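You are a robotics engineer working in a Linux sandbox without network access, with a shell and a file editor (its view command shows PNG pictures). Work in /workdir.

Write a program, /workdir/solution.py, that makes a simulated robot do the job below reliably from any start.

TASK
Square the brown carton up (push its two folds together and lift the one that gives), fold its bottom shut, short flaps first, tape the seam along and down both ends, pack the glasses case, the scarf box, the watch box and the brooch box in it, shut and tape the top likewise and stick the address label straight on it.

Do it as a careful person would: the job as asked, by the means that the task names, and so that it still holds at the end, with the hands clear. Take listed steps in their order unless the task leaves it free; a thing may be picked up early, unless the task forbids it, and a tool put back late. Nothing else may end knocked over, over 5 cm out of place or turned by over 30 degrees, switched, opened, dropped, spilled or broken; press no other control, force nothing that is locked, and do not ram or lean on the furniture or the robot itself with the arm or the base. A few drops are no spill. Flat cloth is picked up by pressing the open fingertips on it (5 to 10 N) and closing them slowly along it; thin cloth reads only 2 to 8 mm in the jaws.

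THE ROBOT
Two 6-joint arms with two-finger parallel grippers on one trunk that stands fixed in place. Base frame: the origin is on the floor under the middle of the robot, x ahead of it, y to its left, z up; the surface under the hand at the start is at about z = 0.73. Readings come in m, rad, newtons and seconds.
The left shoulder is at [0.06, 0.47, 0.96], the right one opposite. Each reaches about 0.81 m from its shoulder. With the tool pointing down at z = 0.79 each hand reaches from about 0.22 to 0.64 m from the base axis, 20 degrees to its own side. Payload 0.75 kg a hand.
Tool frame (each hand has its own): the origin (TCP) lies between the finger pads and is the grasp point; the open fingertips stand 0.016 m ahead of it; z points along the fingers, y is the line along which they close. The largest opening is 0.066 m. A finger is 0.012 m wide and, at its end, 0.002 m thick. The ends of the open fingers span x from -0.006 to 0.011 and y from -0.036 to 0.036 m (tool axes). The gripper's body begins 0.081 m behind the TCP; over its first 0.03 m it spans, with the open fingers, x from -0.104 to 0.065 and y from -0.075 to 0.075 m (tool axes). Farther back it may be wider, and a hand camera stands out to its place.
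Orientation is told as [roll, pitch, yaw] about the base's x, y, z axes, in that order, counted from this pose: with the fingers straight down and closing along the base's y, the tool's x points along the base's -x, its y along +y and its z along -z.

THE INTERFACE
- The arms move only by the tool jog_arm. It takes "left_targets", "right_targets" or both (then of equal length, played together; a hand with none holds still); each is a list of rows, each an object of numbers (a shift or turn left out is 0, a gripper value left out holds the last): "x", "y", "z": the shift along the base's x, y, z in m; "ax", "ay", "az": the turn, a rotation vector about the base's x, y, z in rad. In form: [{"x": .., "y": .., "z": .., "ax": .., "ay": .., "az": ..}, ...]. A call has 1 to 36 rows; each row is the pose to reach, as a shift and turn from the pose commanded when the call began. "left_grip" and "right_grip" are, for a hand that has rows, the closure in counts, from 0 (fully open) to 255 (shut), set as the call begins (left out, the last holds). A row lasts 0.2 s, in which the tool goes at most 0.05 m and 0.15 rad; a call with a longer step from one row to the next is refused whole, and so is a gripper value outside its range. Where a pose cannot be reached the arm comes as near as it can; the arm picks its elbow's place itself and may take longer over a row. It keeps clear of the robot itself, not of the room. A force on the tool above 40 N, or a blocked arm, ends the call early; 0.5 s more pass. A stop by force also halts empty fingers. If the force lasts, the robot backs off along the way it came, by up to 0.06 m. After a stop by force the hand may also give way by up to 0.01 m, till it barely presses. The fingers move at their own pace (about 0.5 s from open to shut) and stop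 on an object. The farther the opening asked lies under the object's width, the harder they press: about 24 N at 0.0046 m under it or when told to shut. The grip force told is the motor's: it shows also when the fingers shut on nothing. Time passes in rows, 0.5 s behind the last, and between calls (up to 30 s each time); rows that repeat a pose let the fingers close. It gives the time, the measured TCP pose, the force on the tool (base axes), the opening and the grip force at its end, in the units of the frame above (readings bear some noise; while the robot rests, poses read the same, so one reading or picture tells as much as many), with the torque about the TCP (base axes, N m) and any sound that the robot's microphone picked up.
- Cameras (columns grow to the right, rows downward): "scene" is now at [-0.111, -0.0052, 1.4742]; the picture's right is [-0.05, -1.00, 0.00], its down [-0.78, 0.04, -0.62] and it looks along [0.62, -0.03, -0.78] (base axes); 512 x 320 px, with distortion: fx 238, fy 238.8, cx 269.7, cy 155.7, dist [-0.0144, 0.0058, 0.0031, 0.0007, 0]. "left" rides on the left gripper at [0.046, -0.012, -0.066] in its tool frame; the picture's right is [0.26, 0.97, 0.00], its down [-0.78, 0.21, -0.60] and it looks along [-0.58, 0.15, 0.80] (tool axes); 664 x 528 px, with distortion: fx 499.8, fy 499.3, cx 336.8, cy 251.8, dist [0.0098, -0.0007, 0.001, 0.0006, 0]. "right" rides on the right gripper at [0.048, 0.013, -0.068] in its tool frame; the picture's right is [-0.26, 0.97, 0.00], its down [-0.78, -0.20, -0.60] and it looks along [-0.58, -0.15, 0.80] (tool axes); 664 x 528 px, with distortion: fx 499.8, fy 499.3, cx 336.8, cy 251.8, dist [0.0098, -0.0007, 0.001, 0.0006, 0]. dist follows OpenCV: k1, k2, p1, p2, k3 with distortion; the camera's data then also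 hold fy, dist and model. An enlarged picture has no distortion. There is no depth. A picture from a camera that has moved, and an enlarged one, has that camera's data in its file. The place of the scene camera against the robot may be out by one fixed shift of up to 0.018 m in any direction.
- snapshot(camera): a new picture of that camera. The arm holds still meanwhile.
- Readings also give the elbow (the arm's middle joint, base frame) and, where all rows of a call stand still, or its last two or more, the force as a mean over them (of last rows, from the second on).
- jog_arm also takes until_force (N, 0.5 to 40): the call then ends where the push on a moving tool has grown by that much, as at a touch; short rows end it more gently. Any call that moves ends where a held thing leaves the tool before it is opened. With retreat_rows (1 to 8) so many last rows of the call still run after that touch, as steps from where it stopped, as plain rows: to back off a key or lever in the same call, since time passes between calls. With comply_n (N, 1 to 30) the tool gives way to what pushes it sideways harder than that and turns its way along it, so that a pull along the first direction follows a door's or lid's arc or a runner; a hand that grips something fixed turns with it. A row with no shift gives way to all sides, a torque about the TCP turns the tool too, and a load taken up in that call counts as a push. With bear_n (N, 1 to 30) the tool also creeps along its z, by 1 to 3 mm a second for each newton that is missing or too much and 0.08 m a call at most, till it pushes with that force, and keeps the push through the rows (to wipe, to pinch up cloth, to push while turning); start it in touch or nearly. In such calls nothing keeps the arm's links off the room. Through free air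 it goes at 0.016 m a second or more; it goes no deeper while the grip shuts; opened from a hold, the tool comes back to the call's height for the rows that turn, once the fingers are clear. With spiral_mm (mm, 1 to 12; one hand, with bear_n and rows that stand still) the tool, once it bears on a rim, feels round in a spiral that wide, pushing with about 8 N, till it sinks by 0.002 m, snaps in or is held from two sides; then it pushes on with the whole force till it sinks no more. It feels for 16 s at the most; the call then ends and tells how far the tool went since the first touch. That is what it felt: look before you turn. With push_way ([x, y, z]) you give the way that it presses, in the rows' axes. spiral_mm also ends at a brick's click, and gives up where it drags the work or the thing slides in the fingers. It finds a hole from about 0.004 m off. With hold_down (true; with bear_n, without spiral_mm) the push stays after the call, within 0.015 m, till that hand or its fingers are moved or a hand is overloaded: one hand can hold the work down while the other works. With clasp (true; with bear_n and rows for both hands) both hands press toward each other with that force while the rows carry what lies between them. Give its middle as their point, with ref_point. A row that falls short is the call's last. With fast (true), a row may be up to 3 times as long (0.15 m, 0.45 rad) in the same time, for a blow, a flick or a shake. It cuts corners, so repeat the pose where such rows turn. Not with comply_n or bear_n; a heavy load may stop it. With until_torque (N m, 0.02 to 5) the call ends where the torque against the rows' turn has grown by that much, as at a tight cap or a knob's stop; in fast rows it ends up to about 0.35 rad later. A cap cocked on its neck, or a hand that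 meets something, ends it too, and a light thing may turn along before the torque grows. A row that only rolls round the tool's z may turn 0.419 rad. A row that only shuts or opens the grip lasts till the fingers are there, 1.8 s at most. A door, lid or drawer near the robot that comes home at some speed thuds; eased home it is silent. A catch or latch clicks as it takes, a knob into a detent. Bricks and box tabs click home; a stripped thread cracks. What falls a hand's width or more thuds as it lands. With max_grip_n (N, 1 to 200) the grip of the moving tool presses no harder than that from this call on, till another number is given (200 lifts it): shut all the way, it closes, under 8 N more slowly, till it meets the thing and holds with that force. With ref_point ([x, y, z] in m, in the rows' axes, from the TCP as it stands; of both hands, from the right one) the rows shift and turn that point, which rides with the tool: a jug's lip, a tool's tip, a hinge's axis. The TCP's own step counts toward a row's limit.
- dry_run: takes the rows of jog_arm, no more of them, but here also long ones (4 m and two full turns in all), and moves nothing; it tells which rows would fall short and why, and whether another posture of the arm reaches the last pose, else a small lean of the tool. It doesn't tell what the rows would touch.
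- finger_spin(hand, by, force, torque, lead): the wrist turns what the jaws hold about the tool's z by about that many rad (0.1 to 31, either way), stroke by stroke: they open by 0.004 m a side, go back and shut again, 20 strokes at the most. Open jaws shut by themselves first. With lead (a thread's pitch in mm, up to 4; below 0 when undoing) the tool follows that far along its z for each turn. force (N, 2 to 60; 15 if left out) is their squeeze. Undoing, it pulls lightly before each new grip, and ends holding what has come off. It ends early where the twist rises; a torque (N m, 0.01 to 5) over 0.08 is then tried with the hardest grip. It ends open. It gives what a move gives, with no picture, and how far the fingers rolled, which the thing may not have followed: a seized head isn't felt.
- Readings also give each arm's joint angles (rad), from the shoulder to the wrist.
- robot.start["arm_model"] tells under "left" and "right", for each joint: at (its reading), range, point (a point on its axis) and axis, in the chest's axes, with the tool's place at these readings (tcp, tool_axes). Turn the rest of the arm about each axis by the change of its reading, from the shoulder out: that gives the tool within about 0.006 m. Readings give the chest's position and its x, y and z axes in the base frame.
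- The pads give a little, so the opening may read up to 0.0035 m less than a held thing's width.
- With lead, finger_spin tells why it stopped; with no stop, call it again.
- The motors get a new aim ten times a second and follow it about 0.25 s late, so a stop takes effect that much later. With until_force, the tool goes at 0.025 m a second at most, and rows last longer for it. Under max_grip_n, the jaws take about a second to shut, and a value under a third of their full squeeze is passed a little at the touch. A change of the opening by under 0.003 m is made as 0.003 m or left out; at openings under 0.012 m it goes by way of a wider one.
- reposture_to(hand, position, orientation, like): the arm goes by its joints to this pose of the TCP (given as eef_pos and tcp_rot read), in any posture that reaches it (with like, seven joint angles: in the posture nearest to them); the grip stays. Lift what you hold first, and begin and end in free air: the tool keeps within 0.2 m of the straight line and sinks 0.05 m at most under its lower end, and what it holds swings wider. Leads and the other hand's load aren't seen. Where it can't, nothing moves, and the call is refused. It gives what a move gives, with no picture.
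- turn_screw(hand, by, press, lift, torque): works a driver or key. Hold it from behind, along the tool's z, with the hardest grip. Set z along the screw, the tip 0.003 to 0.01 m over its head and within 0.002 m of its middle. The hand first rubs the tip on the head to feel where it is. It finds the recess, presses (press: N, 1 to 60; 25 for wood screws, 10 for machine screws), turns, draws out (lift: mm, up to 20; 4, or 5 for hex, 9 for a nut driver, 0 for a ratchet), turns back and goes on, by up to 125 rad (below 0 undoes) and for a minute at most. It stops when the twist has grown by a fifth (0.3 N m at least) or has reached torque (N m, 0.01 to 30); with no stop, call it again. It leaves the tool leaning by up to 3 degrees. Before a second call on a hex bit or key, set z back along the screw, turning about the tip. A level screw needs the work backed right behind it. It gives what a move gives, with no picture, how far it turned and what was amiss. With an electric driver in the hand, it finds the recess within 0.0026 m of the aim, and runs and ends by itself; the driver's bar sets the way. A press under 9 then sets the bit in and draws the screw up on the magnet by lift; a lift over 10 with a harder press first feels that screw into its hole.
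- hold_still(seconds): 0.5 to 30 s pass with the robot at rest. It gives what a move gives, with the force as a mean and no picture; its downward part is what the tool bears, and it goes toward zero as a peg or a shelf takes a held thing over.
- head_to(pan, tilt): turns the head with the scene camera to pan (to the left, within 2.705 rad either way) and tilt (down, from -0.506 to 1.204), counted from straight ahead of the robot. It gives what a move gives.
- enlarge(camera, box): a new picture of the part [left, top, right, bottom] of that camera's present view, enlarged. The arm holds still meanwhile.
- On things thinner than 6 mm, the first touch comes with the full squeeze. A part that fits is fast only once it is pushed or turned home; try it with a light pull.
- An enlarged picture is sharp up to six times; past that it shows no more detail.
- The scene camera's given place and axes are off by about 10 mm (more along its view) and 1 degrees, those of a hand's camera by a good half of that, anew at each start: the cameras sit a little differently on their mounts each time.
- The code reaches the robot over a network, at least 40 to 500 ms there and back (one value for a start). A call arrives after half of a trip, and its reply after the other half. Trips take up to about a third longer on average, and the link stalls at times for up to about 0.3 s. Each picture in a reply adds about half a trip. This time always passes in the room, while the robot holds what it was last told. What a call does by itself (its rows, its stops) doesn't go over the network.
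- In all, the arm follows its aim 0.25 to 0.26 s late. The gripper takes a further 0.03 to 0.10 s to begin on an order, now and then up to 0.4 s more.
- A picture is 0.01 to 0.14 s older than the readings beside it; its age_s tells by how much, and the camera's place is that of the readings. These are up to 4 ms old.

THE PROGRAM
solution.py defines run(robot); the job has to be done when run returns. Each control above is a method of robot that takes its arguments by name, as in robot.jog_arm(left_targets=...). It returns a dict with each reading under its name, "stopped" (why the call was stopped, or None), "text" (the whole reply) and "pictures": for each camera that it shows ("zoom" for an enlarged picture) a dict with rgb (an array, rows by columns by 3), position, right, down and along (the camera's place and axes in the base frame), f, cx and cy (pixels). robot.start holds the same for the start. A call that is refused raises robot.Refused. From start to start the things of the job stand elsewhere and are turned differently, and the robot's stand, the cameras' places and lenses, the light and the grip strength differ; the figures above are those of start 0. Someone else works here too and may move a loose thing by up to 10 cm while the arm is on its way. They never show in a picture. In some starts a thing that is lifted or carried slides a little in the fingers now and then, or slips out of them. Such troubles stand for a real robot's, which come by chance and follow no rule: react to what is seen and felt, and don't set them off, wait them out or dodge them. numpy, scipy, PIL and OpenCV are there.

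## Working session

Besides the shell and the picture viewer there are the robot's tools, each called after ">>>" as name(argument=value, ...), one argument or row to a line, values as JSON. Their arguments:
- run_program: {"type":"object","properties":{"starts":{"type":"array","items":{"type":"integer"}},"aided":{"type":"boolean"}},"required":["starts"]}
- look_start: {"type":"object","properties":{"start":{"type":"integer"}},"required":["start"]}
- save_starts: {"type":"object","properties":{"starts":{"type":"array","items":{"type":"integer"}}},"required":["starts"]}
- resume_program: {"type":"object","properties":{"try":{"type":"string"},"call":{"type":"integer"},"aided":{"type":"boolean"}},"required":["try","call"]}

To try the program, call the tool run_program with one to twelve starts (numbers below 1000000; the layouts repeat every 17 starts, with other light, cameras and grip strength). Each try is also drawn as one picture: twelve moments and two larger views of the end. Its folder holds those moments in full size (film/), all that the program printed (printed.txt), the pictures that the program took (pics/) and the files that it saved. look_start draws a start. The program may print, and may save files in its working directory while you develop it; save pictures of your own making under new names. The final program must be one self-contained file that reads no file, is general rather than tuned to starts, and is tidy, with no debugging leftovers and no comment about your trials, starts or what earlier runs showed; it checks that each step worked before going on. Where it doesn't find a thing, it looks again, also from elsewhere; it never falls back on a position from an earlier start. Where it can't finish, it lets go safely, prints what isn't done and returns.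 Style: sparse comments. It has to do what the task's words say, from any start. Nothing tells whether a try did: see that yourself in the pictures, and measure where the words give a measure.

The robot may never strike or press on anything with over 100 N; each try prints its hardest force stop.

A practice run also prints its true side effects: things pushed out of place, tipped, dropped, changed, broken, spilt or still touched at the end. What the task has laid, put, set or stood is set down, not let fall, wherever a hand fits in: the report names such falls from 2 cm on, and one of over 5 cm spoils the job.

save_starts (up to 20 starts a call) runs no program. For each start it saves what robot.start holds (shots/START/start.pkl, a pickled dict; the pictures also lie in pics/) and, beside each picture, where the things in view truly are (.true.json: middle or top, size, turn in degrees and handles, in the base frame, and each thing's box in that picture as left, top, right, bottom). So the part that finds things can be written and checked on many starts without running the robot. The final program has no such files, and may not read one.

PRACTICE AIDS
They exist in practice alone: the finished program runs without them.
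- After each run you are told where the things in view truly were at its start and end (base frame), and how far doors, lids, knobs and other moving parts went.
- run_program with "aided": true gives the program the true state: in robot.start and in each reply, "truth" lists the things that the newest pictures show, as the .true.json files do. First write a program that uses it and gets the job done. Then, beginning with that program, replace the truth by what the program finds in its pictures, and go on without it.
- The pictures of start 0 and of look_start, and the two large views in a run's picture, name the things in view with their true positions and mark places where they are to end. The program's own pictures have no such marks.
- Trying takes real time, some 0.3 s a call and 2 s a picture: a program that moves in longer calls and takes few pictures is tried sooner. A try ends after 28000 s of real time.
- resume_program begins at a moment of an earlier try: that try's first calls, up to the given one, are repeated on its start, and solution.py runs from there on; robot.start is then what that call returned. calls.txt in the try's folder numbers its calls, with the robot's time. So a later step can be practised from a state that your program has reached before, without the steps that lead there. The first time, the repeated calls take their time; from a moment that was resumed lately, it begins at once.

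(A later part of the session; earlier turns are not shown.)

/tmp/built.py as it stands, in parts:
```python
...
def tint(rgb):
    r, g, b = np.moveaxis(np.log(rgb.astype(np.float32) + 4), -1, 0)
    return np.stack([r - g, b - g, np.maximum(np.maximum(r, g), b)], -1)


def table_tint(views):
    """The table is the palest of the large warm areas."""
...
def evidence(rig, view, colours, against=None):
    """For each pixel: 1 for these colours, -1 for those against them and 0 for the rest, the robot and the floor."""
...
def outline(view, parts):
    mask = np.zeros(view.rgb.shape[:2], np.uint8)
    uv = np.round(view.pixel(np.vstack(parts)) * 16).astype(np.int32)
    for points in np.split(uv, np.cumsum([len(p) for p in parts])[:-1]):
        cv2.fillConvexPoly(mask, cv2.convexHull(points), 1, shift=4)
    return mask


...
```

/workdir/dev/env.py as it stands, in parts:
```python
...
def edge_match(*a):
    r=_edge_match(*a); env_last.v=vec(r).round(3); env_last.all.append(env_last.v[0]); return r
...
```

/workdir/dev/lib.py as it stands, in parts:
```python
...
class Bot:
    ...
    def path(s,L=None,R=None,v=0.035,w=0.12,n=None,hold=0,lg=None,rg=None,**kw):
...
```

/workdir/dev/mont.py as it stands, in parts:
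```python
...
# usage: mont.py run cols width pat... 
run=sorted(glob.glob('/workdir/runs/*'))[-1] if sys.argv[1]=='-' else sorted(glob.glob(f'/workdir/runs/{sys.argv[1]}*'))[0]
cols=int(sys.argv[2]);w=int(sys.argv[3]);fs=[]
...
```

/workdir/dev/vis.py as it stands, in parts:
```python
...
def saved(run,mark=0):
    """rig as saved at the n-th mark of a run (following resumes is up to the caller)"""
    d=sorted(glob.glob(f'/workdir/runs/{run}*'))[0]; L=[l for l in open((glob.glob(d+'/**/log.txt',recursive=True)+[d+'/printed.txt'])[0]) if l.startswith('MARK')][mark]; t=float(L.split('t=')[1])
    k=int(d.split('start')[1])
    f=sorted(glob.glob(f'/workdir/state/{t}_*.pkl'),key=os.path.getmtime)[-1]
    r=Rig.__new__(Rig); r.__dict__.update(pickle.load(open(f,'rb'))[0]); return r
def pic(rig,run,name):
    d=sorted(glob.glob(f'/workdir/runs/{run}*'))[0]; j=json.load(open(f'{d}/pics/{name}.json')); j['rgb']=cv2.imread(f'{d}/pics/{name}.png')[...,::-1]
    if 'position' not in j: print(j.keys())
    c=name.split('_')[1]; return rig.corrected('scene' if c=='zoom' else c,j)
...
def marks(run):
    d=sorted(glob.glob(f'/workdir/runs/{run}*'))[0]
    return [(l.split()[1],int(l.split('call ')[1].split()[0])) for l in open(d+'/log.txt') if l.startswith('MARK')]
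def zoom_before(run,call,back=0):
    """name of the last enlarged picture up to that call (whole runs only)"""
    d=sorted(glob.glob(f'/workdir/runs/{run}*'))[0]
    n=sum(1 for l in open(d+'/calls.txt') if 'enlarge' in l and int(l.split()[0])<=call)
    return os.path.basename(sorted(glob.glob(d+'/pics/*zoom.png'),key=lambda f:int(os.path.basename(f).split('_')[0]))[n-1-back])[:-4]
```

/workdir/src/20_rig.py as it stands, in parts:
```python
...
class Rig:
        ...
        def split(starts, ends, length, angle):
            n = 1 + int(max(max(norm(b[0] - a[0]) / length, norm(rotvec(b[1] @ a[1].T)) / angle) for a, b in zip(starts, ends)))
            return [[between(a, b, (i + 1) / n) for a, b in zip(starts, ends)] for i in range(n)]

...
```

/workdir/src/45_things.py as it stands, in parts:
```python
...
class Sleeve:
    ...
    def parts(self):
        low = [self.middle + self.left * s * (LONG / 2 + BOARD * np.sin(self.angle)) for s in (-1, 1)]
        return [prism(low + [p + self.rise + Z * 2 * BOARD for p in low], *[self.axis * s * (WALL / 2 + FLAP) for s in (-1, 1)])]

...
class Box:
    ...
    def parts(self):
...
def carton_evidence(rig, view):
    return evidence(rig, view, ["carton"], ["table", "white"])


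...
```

View /workdir/v/a.png

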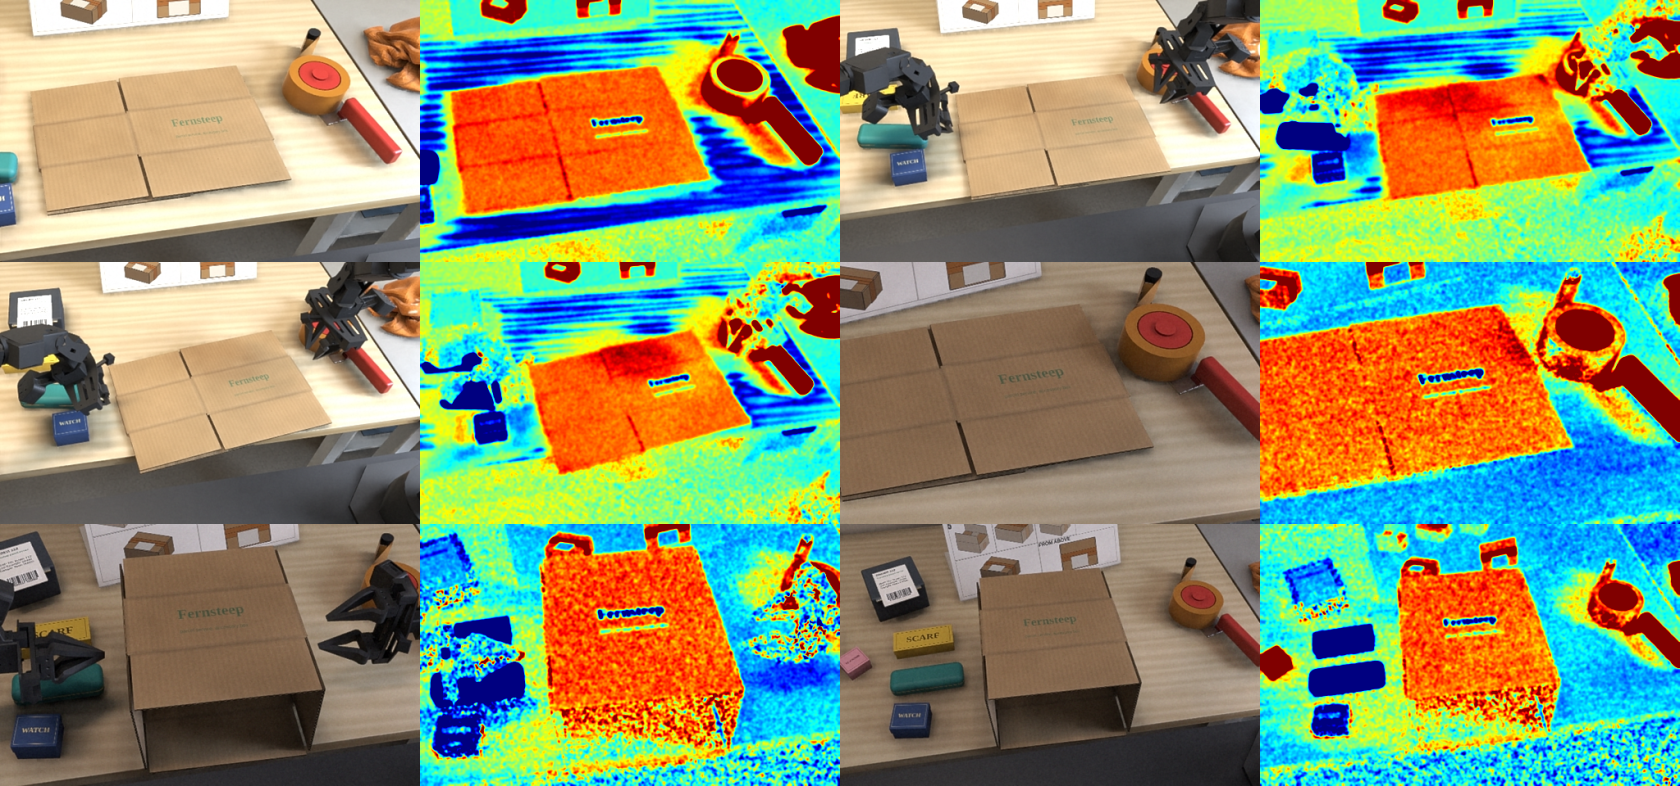

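```bash
cd /workdir && ls runs | awk -F_ '{print $1}' | uniq -c | awk '$1>2{printf "%s:%s ",$2,$1}'; echo; cat > dev/t45.py <<'E'
from vis import *
import sys
seen=set()
for d in sorted(glob.glob('/workdir/runs/*'),reverse=True):
    run=os.path.basename(d); k=int(run.split('start')[1])
    if k in seen or not os.path.exists(d+'/log.txt'): continue
    try: m=marks(run)
    except Exception: continue
    if not m or not m[0][0].startswith('0:'): continue
    seen.add(k); out=[]
    for i,(name,call) in enumerate(m):
        if name.split(':')[0] not in('0','1','2','3','6','7'): continue
        try:
            r=saved(run,i); best=None
            for back in range(3):
                v=pic(r,run,zoom_before(run,call,back)); parts=r.things['carton'].parts()
                s=edge_match(v,carton_evidence(r,v),parts)
                if best is None or s[0]*min(s[1],.6)>best[0]: best=(s[0]*min(s[1],.6),v,s)
            _,v,s=best
        except Exception as e: out.append('?'); continue
        t=tint(cv2.GaussianBlur(v.rgb,(0,0),0.7))-r.table_tint['scene']; mx=cv2.GaussianBlur(t[...,0]+0.45*t[...,1],(0,0),1)
        warm=(v.shares['table']+v.shares['carton']>0.8)&(evidence(r,v,['carton'])!=0)
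        ins=outline(v,parts); px=v.focal[0]/0.8
        dp=(cv2.distanceTransform(ins,cv2.DIST_L2,3)-cv2.distanceTransform(1-ins,cv2.DIST_L2,3))/px
        a=mx[warm&(dp>0.006)]; b=mx[warm&(dp<-0.006)&(dp>-0.03)]
        if s[0]<0.8 or len(a)<100 or len(b)<100: out.append(name[0]+':-'); continue
        out.append(name[0]+':%d %d|%d %d'%(*np.percentile(b,[50,90])*1000,*np.percentile(a,[10,50])*1000))
    print(k,np.round(r.table_tint['scene'][2],1),'  '.join(out))
E
python dev/t45.py
```

```text
066:4 067:12 068:3 072:5 074:4 091:12 104:12 105:12 110:12 
35 5.2 0:2 11|45 57  1:3 20|40 55  2:0 17|41 66  3:3 17|46 66  6:3 30|46 68  7:2 25|40 63
34 5.2 0:0 8|42 54  1:0 7|39 50  2:0 10|56 71  3:0 15|54 69
33 5.3 0:0 4|38 44  1:0 16|40 49  2:1 51|60 73  3:3 27|55 72  6:0 10|59 70  7:-1 10|37 66
32 5.2 0:0 5|41 49  1:-1 4|39 49  2:0 65|53 66  3:0 44|52 65  6:0 5|54 67  7:0 7|43 61
31 5.4 0:-6 5|38 42  1:4 16|36 43  2:2 23|37 56  3:2 20|35 48
30 5.5 0:-2 7|37 41  1:3 36|36 43  2:5 15|44 74  3:-1 13|46 72  6:3 77|43 80  7:1 66|36 62
29 5.3 0:0 6|33 47  1:-1 5|32 41  2:0 14|56 73  3:0 10|45 74  6:0 67|50 71  7:0 38|32 62
28 5.2 0:5 16|40 49  1:4 28|36 50  2:8 64|48 67  3:7 49|49 68
27 5.0 0:-4 14|56 66  1:14 72|44 64
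26 5.4 0:0 18|43 50  1:9 20|40 49  2:11 21|63 79  3:12 23|52 75  6:13 23|63 79  7:11 28|35 70
25 5.6 0:-26 25|64 69
24 5.3 0:1 14|28 39  1:3 27|30 43  2:3 36|31 46  3:4 31|30 46  6:2 26|40 63  7:2 37|27 56
23 5.2 0:-  1:0 15|36 49  2:0 83|48 66  3:-  6:-1 6|49 67  7:0 9|42 60
22 5.5 0:-  1:-1 9|42 46  2:3 61|72 83  3:1 51|48 84
21 5.2 0:-  1:0 17|33 47  2:-  3:0 27|44 61  6:1 38|49 70  7:0 38|39 61
20 5.2 0:-  1:1 12|36 49  2:2 57|37 51  3:2 19|37 51  6:1 9|40 60  7:1 10|34 55
19 5.2 0:-2 8|41 52  1:3 15|44 58  2:5 68|50 62  3:6 66|53 64
18 5.5 0:2 10|40 45  1:7 13|37 44  2:6 14|47 59  3:7 14|44 56
16 5.1 0:1 15|59 71  1:7 30|55 72  2:13 80|52 72  3:11 85|58 74  6:-
15 5.2 0:-1 8|51 63  1:3 41|39 65  2:7 73|33 52  3:6 72|32 51
14 5.3 0:0 5|41 50  1:-1 5|40 51  2:0 11|54 68  3:0 14|53 67
13 5.3 0:-1 5|31 41  1:1 25|30 41  2:-  3:3 15|41 54  6:1 68|46 62  7:2 64|32 55
12 5.3 0:0 7|44 54  1:1 57|41 52  2:1 15|61 79  3:1 10|55 75  6:2 72|59 75  7:2 28|44 67
9 5.3 0:0 6|44 51  1:-  2:0 13|58 69  3:0 18|56 68
8 5.3 0:0 5|40 49  1:0 6|39 51  2:0 57|53 66  3:1 19|51 65
7 5.1 0:0 12|40 51  1:0 25|46 56  2:7 34|54 62  3:4 26|53 61  6:2 24|56 68  7:1 28|32 62
6 5.2 0:-2 4|44 54  1:5 18|46 58  2:12 64|49 61  3:12 65|52 62
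5 5.4 0:0 3|34 41  1:0 6|35 43  2:-  3:0 69|46 63
4 5.2 0:-  1:0 7|33 45  2:0 29|42 60  3:0 26|40 59  6:0 14|44 63  7:0 20|37 56
3 5.3 0:-  1:1 28|44 59  2:5 47|57 67  3:-
11 5.4 0:0 8|34 42  1:0 7|35 45  2:0 45|59 76  3:2 20|51 75
10 5.4 0:-2 6|33 39  1:-1 12|34 41  2:7 38|52 71  3:6 32|45 64
1 5.3 0:0 4|42 50  1:0 5|38 50  2:0 7|41 56  3:0 7|38 56
0 5.1 0:0 9|34 42  1:2 10|34 42  2:2 11|57 73  3:2 10|44 72  6:2 51|48 72  7:4 70|30 62
```

```bash
cd /workdir && grep -n "table_tint" src/*.py | grep -v "^src/40" ; cat src/30_calibration.py | sed -n 1,60p
```

```text
src/20_rig.py:64:        self.mount, self.overview, self.table_tint, self.things = {}, None, {}, {}
src/45_things.py:194:        bright = tint(view.rgb)[..., 2] > rig.table_tint[view.name][2] - 0.25
src/45_things.py:333:    rig.table_tint = {name: table_tint([v for v in views if v.name == name]) for name in rig.askew}


# Calibration: joint offsets and camera mounts from what all three cameras see of the table

SURVEY = {"left": vec((0.11, -0.28, 2.42, 1.01, 1.16, -0.3), (1.33, 0.92, 0.89, -1.2, 1.72, -1.37),
                      (1.33, -0.1, 2.16, -1.02, 1.24, -0.49), (1.03, 0.3, 1.93, -1.6, 0.4, -0.43),
                      (0.45, 0.44, 1.44, 0.97, 0.75, 2.37), (1.12, 0.69, 0.96, 0.1, 1.03, 1.13)),
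          "right": vec((0.27, 0.72, 1.27, 1.14, 1.66, 0.23), (0.22, -0.51, 2.61, 1.64, 0.7, 0.59),
                       (-0.1, 0.04, 1.79, 0.41, 1.62, -0.64), (0.82, 0.27, 1.62, -0.2, 0.86, -1.31),
                       (1.17, 0.93, 0.92, -1.23, 1.67, -1.93), (1.38, 0.33, 1.81, -1.51, 0.72, -2.12))}


def survey(rig, shift):
    rig.now = rig.robot.head_to(pan=-0.15, tilt=0.87)
    rig.park(*HANDS)
    views = [rig.zoom(vec(0.48, y, TABLE), 3.3) for y in (0.12, -0.33)]
    for hand in HANDS:
        for q in SURVEY[hand]:
            rig.go(hand, forward(hand, q - shift * vec(0, 1, 0, 0, 0, 0)), grip=FULL)
            views.append(rig.look(hand))
        rig.park(hand)
    return views


def landmarks(view):
    """Spots of a picture, found in its view from above: their rays in camera axes, places and descriptors."""
    grid = plane(vec(0.8, 0.45, 0.745), -X * 0.001, -Y * 0.001, 600, 1100)
    grey = view.sample(grid, cv2.cvtColor(view.rgb, cv2.COLOR_RGB2GRAY))
    usable = view.sees(grid, 6) & (np.linalg.norm(grid - view.place, axis=-1) < view.focal[0] * 0.0016)
    grey = np.clip(grey * (150 / max(np.median(grey[usable]), 20)), 0, 255).astype(np.uint8)
    usable = cv2.erode(usable.astype(np.uint8), np.ones((11, 11), np.uint8))
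    sift = cv2.SIFT_create(900, contrastThreshold=0.008)
    spots = {k.pt: k for k in sift.detect(grey, usable) if k.size < 22}
    for k in spots.values():
        k.angle = 0
    spots, looks = sift.compute(grey, list(spots.values()))
    if not spots:
        return np.zeros((0, 3)), np.zeros((0, 3)), np.zeros((0, 128))
    uv = vec([k.pt for k in spots]) - 0.25
    places = grid[0, 0] - 0.001 * (uv[:, 1:] * X + uv[:, :1] * Y)
    rays = (places - view.place) @ view.axes
    return rays / np.linalg.norm(rays, axis=1)[:, None], places, np.sqrt(looks / looks.sum(1)[:, None])


def match_views(views):
    """Pairs of rays that may show the same spot, as view numbers and rays."""
    found = [landmarks(v) for v in views]
    pairs = []
    for i, (rays_a, places_a, looks_a) in enumerate(found):
        for j, (rays_b, places_b, looks_b) in enumerate(found[:i]):
            if min(len(rays_a), len(rays_b)) < 3 or views[i].name == views[j].name == "scene":
                continue
            d = np.sqrt(np.maximum(2 - 2 * looks_a @ looks_b.T, 0))
            d[np.linalg.norm(places_a[:, None, :2] - places_b[:, :2], axis=-1) > 0.09] = 0.7
            best, two = d.argmin(1), np.partition(d, 1, axis=1)
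            for a in np.flatnonzero((two[:, 0] < 0.75 * two[:, 1]) & (two[:, 0] < 0.42) & (d.argmin(0)[best] == np.arange(len(best)))):
                pairs.append(((i, a), (j, best[a])))
    return found, pairs
```

```bash
cd /workdir && cat src/50_carton.py
```

```text
# Handling the carton

HOLD = -0.05
HIGH_RIM, LOW_RIM = TABLE + FLAP + WALL + 0.001, TABLE + WALL + 0.002


def free_place(rig, x, y, yaw, rim, flaps=(0, 0, 0, 0), play=0.04):
    """The carton as near this place as the things round it allow."""
    edge = vec([(a, b, 0) for a in np.linspace(-1, 1, 9) for b in np.linspace(-1, 1, 7)]) * (LONG / 2 + BOARD, SHORT / 2 + BOARD, 0)
    foot, others = edge @ rz(rad(yaw)).T + vec(x, y, TABLE), rig.others("table", *CARTON)
    moves = [vec(a, b, 0) for a, b in itertools.product(np.linspace(-play, play, 9), repeat=2)]
    move = max(moves, key=lambda m: min(gap_to_blocks(foot + m, 0, others), 0.014) - 0.15 * norm(m)
               + min(foot[:, 0].min() + m[0] - rig.edge + 0.03, 0))
    return Box(vec(x, y, 0) + move, rad(yaw), rim, flaps)


def roomiest(hand, ways, enough=0.3):
    """Of several ways for a hand, the one that keeps its joints farthest from their ends."""
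    def worth(way):
        q = vec([inverse(hand, *pose) for pose in way])
        jump = abs(np.diff(q, axis=0)).max() if len(q) > 1 else 0
        return min(min(slack(hand, pose) for pose in way), enough) - (jump > 2) - 0.02 * abs(q[:, 5]).max() * (enough > 0.2)
    return max(ways, key=worth)


def pusher(sleeve, angle, push=0.0, press=0.0, clear=0.0, above=0.0):
    """The right hand with its fingers' sides on the fold that rises.

    As the walls stand up it leans over them and bears down with one finger's edge, so that the carton does not slide."""
    left, a = sleeve.left, rad(angle)
    corner = sleeve.middle - left * (LONG / 2 + clear) + SHORT * (Z * np.sin(a) - left * np.cos(a)) + Z * (2 * BOARD + above)
    roll, slope = rad(np.interp(angle, (45, 85), (0, 45))), rad(np.interp(angle, (20, 45, 95, 135), (6, 25, 72, 64)))
    taper = np.arctan(0.2 * np.cos(roll) + 0.46 * np.sin(roll))
    normal = left * np.cos(slope) - Z * np.sin(slope)
    R = turn(normal * rad(np.interp(angle, (70, 135), (0, -30)))) @ facing(slanted(-left, np.degrees(slope - taper)), left) @ rz(-roll)
    back = np.interp(angle, (0, 60, 90), (0.01, 0.015, 0.028))
    point = vec(0.0075 + 0.2 * back, (0.016 + 0.46 * back) * min(roll * 4, 1), 0.016 - back)
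    return pressing("right", (corner - R @ point, R), unit(sleeve.middle + left * LONG / 2 - corner) * push + normal * press, corner)


def stopper(sleeve, push=0.0, press=0.0, clear=0.0, above=0.0, tilt=21):
    """The left hand with its tips on the table and their corners against the fold that stays down, as high as its crease."""
    point = sleeve.middle + sleeve.left * (LONG / 2 + clear) + Z * (BOARD + above)
    R = facing(slanted(-sleeve.left, tilt), -sleeve.left)
    return pressing("left", (point - R @ vec(0.009, 0, 0.0155), R), -sleeve.left * push - Z * press, point)


def room_to_square(rig, sleeve):
    """The least gap between the other things and the hands or the carton, if it is squared here."""
    others = rig.others("table", *CARTON)
    upright = clasping(sleeve.middle + Z * 0.11 - sleeve.axis * 0.02, sleeve.left, LONG / 2 + 0.03, -sleeve.axis, np.eye(3), 0 * Z)
    reach = [slack("left", stopper(sleeve, clear=-0.01)), *[slack(h, upright[h]) for h in HANDS],
             *[slack("right", pusher(sleeve, *at)) for at in ((2,), (135,), (82, 0, 0, 0, 0.07))]]
    return min((min(reach) - 0.06) * 0.1, clearance("left", stopper(sleeve, clear=0.008), others, hand_points(0.012)),
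               clearance("right", pusher(sleeve, 2, clear=0.008), others, hand_points(0.03)),
               *[gap_to_blocks(Sleeve(sleeve.middle, sleeve.yaw, rad(a)).skin(), 0, others) for a in (2, 20, 45, 90, 135)],
               (sleeve.middle[0] - rig.edge - 0.085) * 0.2)


def better_place(rig, sleeve):
    """Where the flat carton can be dragged straight, with more room to square it; None if it has enough."""
    room, others = room_to_square(rig, sleeve), rig.others("table", "platform", *CARTON)
    if room > 0.001:
        return None
    least = min(gap_to_blocks(sleeve.skin(), 0, others), 0.002) - 0.002
    best, score = None, room + 0.002
    for move in itertools.product(np.arange(-0.14, 0.15, 0.01), np.arange(-0.1, 0.11, 0.01), [0]):
        cost = 0.04 * norm(move)
        if 0.012 - cost > score and gap_to_blocks(np.vstack([sleeve.skin() + vec(move) * t for t in (0.25, 0.5, 0.75, 1)]), 0, others) > least:
            place = Sleeve(sleeve.middle + move, sleeve.yaw, FLAT)
            worth = min(room_to_square(rig, place), 0.012) - cost
            if worth > score:
                best, score = place, worth
    return best


def drag(rig, sleeve, target):
    """Moves the flat carton with the right hand's fingertips pressed on its middle."""
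    def hand(middle, up=0.0, press=0.0):
        point = middle - sleeve.left * 0.09 + Z * (0.008 + up)
        return pressing("right", tip_at(point, facing(-Z, -sleeve.axis)), -Z * press, point)

    def miss():
        return (hand(target.middle)[0] - rig.pose("right")[0]) * (1, 1, 0)

    rig.go("right", hand(sleeve.middle, 0.05 + sleeve.rise[2]), grip=FULL)
    if apart(find_sleeve(rig, sleeve.centre, [sleeve.angle], HANDS), sleeve) > 0.01:
        return
    rig.go("right", hand(sleeve.middle, 0.012 + sleeve.rise[2]))
    rig.line("right", hand(sleeve.middle), hand(sleeve.middle, 0, 6), hand(target.middle, 0, 6), speed=0.007, rest=1)
    beyond = 0 * Z
    for _ in range(3):
        if norm(miss()) > 0.003 and norm(beyond) < 0.04:
            beyond = beyond + miss() * min(1, 0.02 / norm(miss()))
            rig.line("right", hand(target.middle + beyond, 0, 6), speed=0.007, rest=1)
    reached = target.middle - miss()
    rig.line("right", hand(reached, 0, 6), hand(reached), hand(reached, 0.06), speed=0.012)


def raise_walls(rig, sleeve, tilt):
    """Pushes the two folds together and lifts the right one until the walls stand. Tells whether they did."""
    def hands(s, above):
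        return {"left": stopper(s, 0, 0, 0.006, above, tilt), "right": pusher(s, np.degrees(s.angle), 0, 0, 0.006, above)}

    def squeeze(*steps, **options):
        rig.lead([{"left": stopper(s, 0.8 * push, 3, tilt=tilt), "right": pusher(s, max(a, angle), push if angle < 10 else min(push, 6))}
                  for a, push in steps], **options)
        return norm(rig.tip("left") - rig.tip("right"))

    rig.travel(hands(sleeve, 0.07), grips={"left": 0.012, "right": 0.03})
    s = find_sleeve(rig, sleeve.centre, [sleeve.angle], HANDS)
    if apart(s, sleeve) > 0.008:
        return False
    angle, most = np.degrees(s.angle), min(15, 6.5 / (s.middle[0] - 0.29 * s.left[0] - 0.06))
    rig.travel(hands(s, 0.02))
    rig.lead([hands(s, 0.006)], speed=0.015)
    rig.settle(*HANDS, within=0.001)
    rig.lead([{"left": stopper(s, 0, 1, 0.004, tilt=tilt), "right": pusher(s, angle, clear=0.004)}], speed=0.005, rest=1)
    squeeze((2, 3), (5, 5), speed=0.006, rest=1)
    span = squeeze((5, most), speed=0.003, rest=7)
    rig.note("squeezed")
    shrunk = span - squeeze((10, most), (18, 10), (28, 7), speed=0.006, rest=1)
    rig.note(f"raised {shrunk * 1000:.0f}")
    if shrunk < 0.005 and angle < 10:
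        squeeze((5, 6), (2, 2), speed=0.01)
        rig.lead([hands(s, 0.003), hands(s, 0.06)], speed=0.01)
        return False
    rig.lead([{"left": stopper(s, back, max(0, 3 - 200 * up), clear, up, lean), "right": pusher(s, max(a, angle), push, press)}
              for a, push, press, back, clear, up, lean in
              ((45, 5, 0, 3, 0, 0, tilt), (60, 2, 2, 2, 0, 0, tilt), (73, 0, 4, 1.5, 0, 0.012, 27), (84, 0, 4, 1, 0, 0.035, 35),
               (95, 0, 4, 0.5, 0.008, 0.05, 40))], speed=0.01, rest=2)
    rig.note("stood")
    rig.line("left", stopper(s, 0, 0, 0.04, 0.07, 40), stopper(s, 0, 0, 0.1, 0.15, 34), stopper(s, 0, 0, 0.2, 0.2))
    return True


def overbend(rig, sleeve, seconds):
    """Bends the walls past square for a while, so that they spring back to square."""
    rig.note("alone")
    rig.line("right", *[pusher(sleeve, a, 0, 4) for a in (100, 110, 120, 128)], pusher(sleeve, 135, 0, 6), speed=0.012, rest=2)
    rig.note("overbent")
    rig.robot.hold_still(seconds=seconds)
    rig.line("right", *[pusher(sleeve, a, above=0.016 * min(1, (135 - a) / 25)) for a in (125, 110, 95, 85)],
             pusher(sleeve, 82, clear=0.04, above=0.07), speed=0.02)


def square_up(rig):
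    seconds, drags = 10, 0
    for tilt in (21, 21, 21, 25, 18, 21, 25, 18, 21, 25, 18, 21):
        sleeve = rig.things["carton"]
        if sleeve.angle > rad(85 if seconds < 30 else 80):
            return
        target = sleeve.angle < rad(35) and drags < 5 and better_place(rig, Sleeve(sleeve.middle, sleeve.yaw, FLAT))
        angles = FLAT, rad(15), rad(45), SQUARE
        try:
            if target:
                drags += 1
                drag(rig, sleeve, target)
            elif raise_walls(rig, sleeve, tilt):
                overbend(rig, rig.things["carton"], seconds)
                seconds, angles = min(2 * seconds, 30), angles[::-1]
        except Failed as trouble:
            print("Squaring again:", trouble)
            rig.withdraw(*HANDS)
        find_sleeve(rig, rig.things["carton"].centre, angles, HANDS)
    raise Failed("the carton does not open")


def clasping(centre, n, half, side, roll, offset, push=0.0):
    """Both hands' tips on two opposite walls: the shut left hand is the pivot, the open right one does the turning."""
    R = facing(n, roll @ side)
    axes = {"left": facing(slanted(heading(rad(-75)) - 1.5 * n, 81), -Z - 0.35 * X), "right": turn(R[:, 1] * -rad(10) * R[2, 0]) @ R}
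    out = {}
    for hand, R in axes.items():
        point, inward = centre + SIDE[hand] * n * half + roll @ offset, -SIDE[hand] * n
        corner = R @ vec(0.0045, 0, 0) + inward * 0.005 * abs(inward @ R[:, 0])
        out[hand] = pressing(hand, tip_at(point - corner, R), inward * push, point)
    return out


def clasp(rig, thing, find, grasp, half, target, target_axis, angle, lift):
    """Takes the carton between the hands, turns it about the line between them and sets it down.

    Grasp gives the carton's centre, the way to the left hand, the right hand's x and how far the tips are off the centre."""
    def hands(centre, n, gap, roll, push=0.0):
        swung = rz(bearing(n) - bearing(axis))
        return clasping(centre, n, half + gap, swung @ side, turn(n * roll), swung @ offset, push)

    def hover(thing):
        nonlocal middle, axis, side, offset
        middle, axis, side, offset = grasp(thing)
        rig.travel(hands(middle + Z * 0.04, axis, 0.03, 0), grips={"left": 0, "right": 0.06})

    push = 6
    middle, axis, side, offset = grasp(thing)
    middle, axis, side, offset = grasp(approach(thing, hover, find))
    rig.lead([hands(middle, axis, 0.012, 0)], speed=0.02)
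    rig.settle(*HANDS)
    rig.lead([hands(middle, axis, 0, 0, push)], speed=0.008, rest=1)
    rig.note("clasped")
    top = vec(target[0], target[1], lift)
    steps = [hands(middle + Z * 0.03, axis, 0, 0, push)]
    for t in np.linspace(0, 1, 1 + int(abs(angle) / rad(10)))[1:]:
        s = min(1, 0.3 + 0.7 * abs(angle) * t / rad(30))
        steps.append(hands(middle + (top - middle) * s, unit(axis + (target_axis - axis) * min(1, 2 * t)), 0, angle * t, push))
    rig.lead(steps, speed=0.02, swing=0.1, rest=1)
    rig.note("turned")
    rig.lead([hands(target, target_axis, 0, angle, push)], speed=0.012, rest=1)
    rig.note("down")
    rig.lead([hands(target, target_axis, 0.012, angle)], speed=0.01)
    rig.lead([hands(target + Z * 0.04, target_axis, 0.05, angle)])


def lying_grasp(sleeve):
    return sleeve.centre, sleeve.left, -sleeve.axis, Z * 0.018 - sleeve.axis * 0.022


def stand_on_top(rig, sleeve, place):
    """Stands the squared carton on its top flaps, with its long side from left to right."""
    clasp(rig, sleeve, lambda s: find_sleeve(rig, s.centre, [SQUARE], HANDS), lying_grasp, LONG / 2 + BOARD,
          vec(place[0], place[1], TABLE + FLAP + WALL / 2), Y, np.pi / 2, 0.91)
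    return find_box(rig, Box(place, np.pi / 2, TABLE + FLAP + WALL + 0.001), free=HANDS)


def turn_over(rig, box, place):
    clasp(rig, box, lambda b: find_box(rig, b, free=HANDS), lambda b: (b.at(0, 0, -WALL / 2), b.across, Z, -Z * 0.022), SHORT / 2 + BOARD,
          place.at(0, 0, 0.003 - WALL / 2), place.across, -np.pi, 0.925)
    return find_box(rig, place, free=HANDS)


def flap_way(hand, hinge, inward, arc, fingers, opening=FULL, side=1):
    """Poses that lead the leading fingertip round a hinge: (angle from upright, radius, force).

    The finger is on the flap's outside for side 1 and on its inside for side -1."""
    ways = []
    for sign in (1, -1):
        R = facing(fingers, sign * np.cross(Z, inward))
        finger = R @ vec(0.003, (opening / 2 + 0.001) * np.sign(R[:, 1] @ inward), 0.016)
        way = []
        for angle, radius, force in arc:
            out, onward = Z * np.cos(rad(angle)) + inward * np.sin(rad(angle)), inward * np.cos(rad(angle)) - Z * np.sin(rad(angle))
            point = hinge + out * radius - onward * BOARD * (side > 0)
            way.append(pressing(hand, (point - finger, R), onward * force * side, point))
        ways.append(way)
    return roomiest(hand, ways)


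def splay_long_flaps(rig):
    """Bends both long flaps outward, so that the hand fits between them. Their edges need not slide on the fingers."""
    def ways(box):
        out = {}
        for hand, tilt in (("left", 35), ("right", 25)):
            tips = [FLAP * heading(-rad(a)) - 0.018 * heading(-rad(max(a, tilt + 5))) for a in (-12, 0, 15, 30, 45, 60, 72, 82)]
            arc = [(np.degrees(bearing(t)), norm(t), 1.5 * (i > 1)) for i, t in enumerate(tips)]
            out[hand] = flap_way(hand, box.at(0, SIDE[hand] * SHORT / 2), -SIDE[hand] * box.across, arc,
                                 slanted(-SIDE[hand] * box.across, tilt) + box.along * 0.3 * (hand == "left"), 0.045, -1)
        return out

    def hover(box):
        rig.travel({h: (w[0][0] - w[0][1][:, 2] * 0.05, w[0][1]) for h, w in ways(box).items()}, grips=dict.fromkeys(HANDS, 0.045))

    for _ in range(3):
        box = approach(rig.things["carton"].near_yaw(0), hover, lambda b: find_box(rig, b, (1, 3), HANDS))
        rig.settle(*HANDS)
        rig.follow(ways(box), speed=0.012, rest=2)
        rig.note("splayed")
        rig.robot.hold_still(seconds=8)
        rig.follow({h: [w[-2], w[-3], (w[-3][0] + Z * 0.07, w[-3][1])] for h, w in ways(box).items()}, speed=0.015)
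        keep(rig, box.bent(0, -45))
        rig.park(*HANDS)
        box = find_box(rig, box.bent(0, -35), (1, 3), HANDS)
        if box.flaps[1::2].max() < -25:
            return
    raise Failed("the long flaps do not stay apart")


def fold_short_flaps(rig, packed):
    """Both short flaps at once, so that the carton stays put, and well past flat, so that they stay down.

    The open sleeve tends to shear under the push, which jams the flaps. Pushing a little off the middle holds it square."""
    depth, opening = (124, 0) if packed else (138, FULL)
    arc = [(-18, 0.11, 0) if packed else (-35, 0.075, 0), (-15, 0.055, 0)]
    arc += [(a, 0.045, 3) for a in range(0, depth - 4, 15)] + [(depth, 0.045, 5)]

    def ways(box):
        box = box.near_yaw(rad(130))
        fingers = {h: slanted(-SIDE[h] * box.along, 40) for h in HANDS}
        if packed:
            fingers = {"left": slanted(box.across - 0.5 * box.along, 38), "right": slanted(box.along, 8)}
        return {h: flap_way(h, box.at(SIDE[h] * LONG / 2, 0.03 if packed else SIDE[h] * aside, -0.004), -SIDE[h] * box.along,
                            arc, fingers[h], opening) for h in HANDS}

    def hover(box):
        rig.travel({h: w[0] for h, w in ways(box).items()}, grips=dict.fromkeys(HANDS, opening))

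    for aside in (0.008, 0.018, 0, 0.028):
        box = approach(rig.things["carton"], hover, lambda b: find_box(rig, b, free=HANDS))
        way = ways(box)
        rig.follow({h: w[1:2] for h, w in way.items()})
        rig.settle(*HANDS)
        rig.follow({h: w[2:9] for h, w in way.items()}, speed=0.01, rest=1)
        jammed = max(rig.pose(h)[0][2] - rig.aim[h][0][2] for h in HANDS) > 0.013
        fine(rig, f"level {jammed}")  #dev
        if not jammed:
            rig.follow({h: w[9:] for h, w in way.items()}, speed=0.01, rest=2)
            rig.note("bent")
            rig.robot.hold_still(seconds=10)
        rig.follow({h: [(rig.aim[h][0] + Z * 0.05, w[0][1]), (w[0][0] + Z * 0.03, w[0][1])] for h, w in way.items()}, speed=0.02)
        box = find_box(rig, box.folded({0: 30 if jammed else 75, 2: 30 if jammed else 75}), (0, 2), HANDS)
        rig.note(f"shorts {box.flaps.round()}")
        if box.flaps[::2].min() > 40 and not jammed:
            keep(rig, box.folded(dict.fromkeys((0, 2), 78 if packed else 88)))
            return
    raise Failed("the short flaps do not stay down")


def slide(rig, box, target, flap):
    """Pinches an upright flap, given by the way from the middle to it, and slides the carton to the target."""
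    def way(box):
        stages = [Box(box.middle + (target.middle - box.middle) * t, box.yaw + wrap(target.yaw - box.yaw) * t, box.rim)
                  for t in np.linspace(0, 1, 10)]
        return roomiest("right", [[(b.at(flap[0] * (LONG + BOARD) / 2, flap[1] * (SHORT + BOARD) / 2, FLAP - 0.022),
                                    facing(-Z, sign * (b.across if flap[0] else b.along))) for b in stages] for sign in (1, -1)])

    def hover(box):
        p, R = way(box)[0]
        rig.go("right", (p + Z * 0.06, R), grip=0.05)

    for _ in range(3):
        box = approach(box, hover, lambda b: find_box(rig, b, free=["right"]))
        rig.line("right", way(box)[0], speed=0.02)
        rig.settle("right")
        rig.grip("right", 0, max_grip_n=200)
        rig.line("right", *[(p + Z * 0.003, R) for p, R in way(box)], speed=0.012, swing=0.08)
        rig.settle("right")
        rig.note("swung")
        rig.grip("right", 0.04)
        rig.shift("right", Z * 0.06)
        box = find_box(rig, Box(target.middle, target.yaw, box.rim, box.flaps), free=["right"])
        if apart(box, target) < 0.016:
            return box
    raise Failed("the carton does not follow the hand")


def on_seam(box, along, across=0.0, up=0.0, force=0 * Z):
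    """The open left hand with its fingertips astride the seam."""
    way = unit(box.along - box.across)
    point = box.at(along, across, BOARD + 0.004 + up)
    return pressing("left", tip_at(point, facing(slanted(way, 42), -way)), force, point)


class Closing:
    """Folds both long flaps flat and leaves the left hand holding them down."""

    def __init__(self, rig):
        self.rig, self.box, self.force = rig, rig.things["carton"].near_yaw(0), 2.0

    def hand(self, hand, inward, up, push=0.0, press=0.0):
        """A hand with its leading fingertips so far inward of its flap's hinge and above it."""
        box = self.box
        if hand == "left":
            return on_seam(box, 0.035, SHORT / 2 + 0.031 - inward, up - BOARD, -box.across * push - Z * press)
        point = box.at(0.025, inward - SHORT / 2 - 0.008, up + 0.003)
        return pressing(hand, tip_at(point, facing(slanted(box.across, 35), box.across)), box.across * push - Z * press, point)

    def on_flap(self, hand, angle):
        radius = np.interp(angle, (44, 60), (0.07, 0.069 if hand == "left" else 0.062))
        sin, cos = np.sin(rad(angle)), np.cos(rad(angle))
        press = max(self.force * sin, np.interp(angle, (45, 60, 75, 90), (0, 2, 4, 8.5)))
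        return self.hand(hand, radius * sin - BOARD * cos, radius * cos + BOARD * sin, self.force * cos, press)

    def wedge(self, back, up, push=0.0):
        """The right hand across the short flaps, with its tips inside the left wall."""
        point = self.box.at(0, SHORT / 2 - 0.004 - back, up)
        return pressing("right", tip_at(point, facing(slanted(self.box.across, 56), -self.box.across)), self.box.across * push, point)

    def hover(self, box, poses):
        self.box = box
        self.rig.travel(poses(), grips=dict.fromkeys(HANDS, FULL))

    def approach(self, poses):
        approach(self.box, lambda box: self.hover(box, poses), lambda box: find_box(self.rig, box, free=HANDS))

    def bend(self, first, poses):
        """Bends flaps half way in, and pushes as hard as their creases turn out to need."""
        for angles in (range(first, 1, 15), [15], [30], [44], [44]):
            ways = {h: [poses(a)[h] for a in angles] for h in poses(0)}
            self.rig.follow(ways, speed=0.012, rest=1)
            push = self.rig.effort({h: -SIDE[h] * self.box.across for h in ways})
            self.force = np.clip(push / np.cos(rad(angles[-1])) + 0.3, 1.5, 7)
            print(f"   crease {angles[-1]} {self.force:.1f}", end="")  #dev

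    def lies_flat(self, *hands):
        tips = [(self.rig.tip(h) - self.box.at(0, 0)) @ rz(self.box.yaw) for h in hands]
        print("   tips", (vec(tips)[:, 1:] * 1000).round())  #dev
        if max(tip[2] for tip in tips) > 0.02 or max(abs(tip[1]) - 0.02 * (h == "left") for h, tip in zip(hands, tips)) > 0.058:
            raise Failed("a long flap does not go down")

    def both(self):
        self.approach(lambda: {h: self.hand(h, -0.035, 0.06) for h in HANDS})
        self.rig.settle(*HANDS)
        self.bend(-15, lambda a: {h: self.on_flap(h, a) for h in HANDS})
        self.rig.lead([{h: self.on_flap(h, a) for h in HANDS} for a in (60, 75, 90)], speed=0.01, rest=3)

    def left_first(self):
        """In the packed carton the short flaps stay half up, so the right hand holds them down for the left flap."""
        rig = self.rig
        self.approach(lambda: {"left": self.hand("left", -0.085, 0.055), "right": self.wedge(0.05, 0.11)})
        rig.line("right", self.wedge(0.012, 0.04), speed=0.02)
        rig.settle(*HANDS)
        rig.line("right", self.wedge(0.008, 0), self.wedge(0.002, -0.018), speed=0.01, rest=1)
        rig.note("wedged")
        self.bend(-45, lambda a: {"left": self.on_flap("left", a), "right": self.wedge(0.002, -0.018, self.force * np.cos(rad(a)) * (a > -45))})
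        rig.grip("right", 0.02, rest=6)
        rig.note("left half")
        rig.lead([{"left": self.on_flap("left", a), "right": self.wedge(back, up)} for a, back, up in
                  ((52, 0.015, -0.01), (60, 0.04, 0.005), (68, 0.075, 0.028), (76, 0.11, 0.06), (85, 0.14, 0.09), (90, 0.17, 0.12))], speed=0.012)
        rig.note("left flat")
        self.lies_flat("left")
        self.box = find_box(rig, self.box.folded({0: 90, 1: 90, 2: 90}), [3])

    def right_last(self):
        rig = self.rig
        rig.go("right", self.hand("right", -0.085, 0.055), grip=FULL)
        rig.line("left", self.hand("left", 0.065, BOARD, 0, 8), speed=0.01)
        self.bend(-45, lambda a: {"right": self.on_flap("right", a)})
        rig.line("right", *[self.on_flap("right", a) for a in (60, 75, 90)], speed=0.012, rest=3)

    def hold(self):
        """The left hand goes astride the seam and takes the right flap over."""
        rig = self.rig
        rig.note("folded")
        box = self.box = find_box(rig, self.box.bent(90, 90))
        self.lies_flat(*HANDS)
        rig.line("left", self.hand("left", 0.07, BOARD + 0.004, 0, 3), on_seam(box, HOLD + 0.015, 0.02, 0.005, -box.across - Z * 2),
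                 on_seam(box, HOLD, 0, 0.004, -box.across - Z * 2), speed=0.01, rest=1)
        rig.settle("left", within=0.006)
        rig.line("left", on_seam(box, HOLD, force=-Z * 9), speed=0.01, rest=1)
        rig.line("right", self.hand("right", 0.06, 0.04), self.hand("right", -0.03, 0.08))
        rig.note("held")
        box = find_box(rig, box)
        view = rig.zoom(box.at(0, 0), 3.2)
        gap = view.sample(plane(box.at(0, -0.04), box.along * 0.005, -box.across * 0.005, 7, 7), evidence(rig, view, ["carton"], []))
        print("   gap", gap.mean().round(2))  #dev
        if gap.mean() < 0.25:
            raise Failed("the right long flap does not stay down")


def fold_long_flaps(rig, packed):
    closing = Closing(rig)
    if packed and closing.box.flaps[1] < 40:
        closing.left_first()
        closing.right_last()
    else:
        closing.both()
    closing.hold()
```

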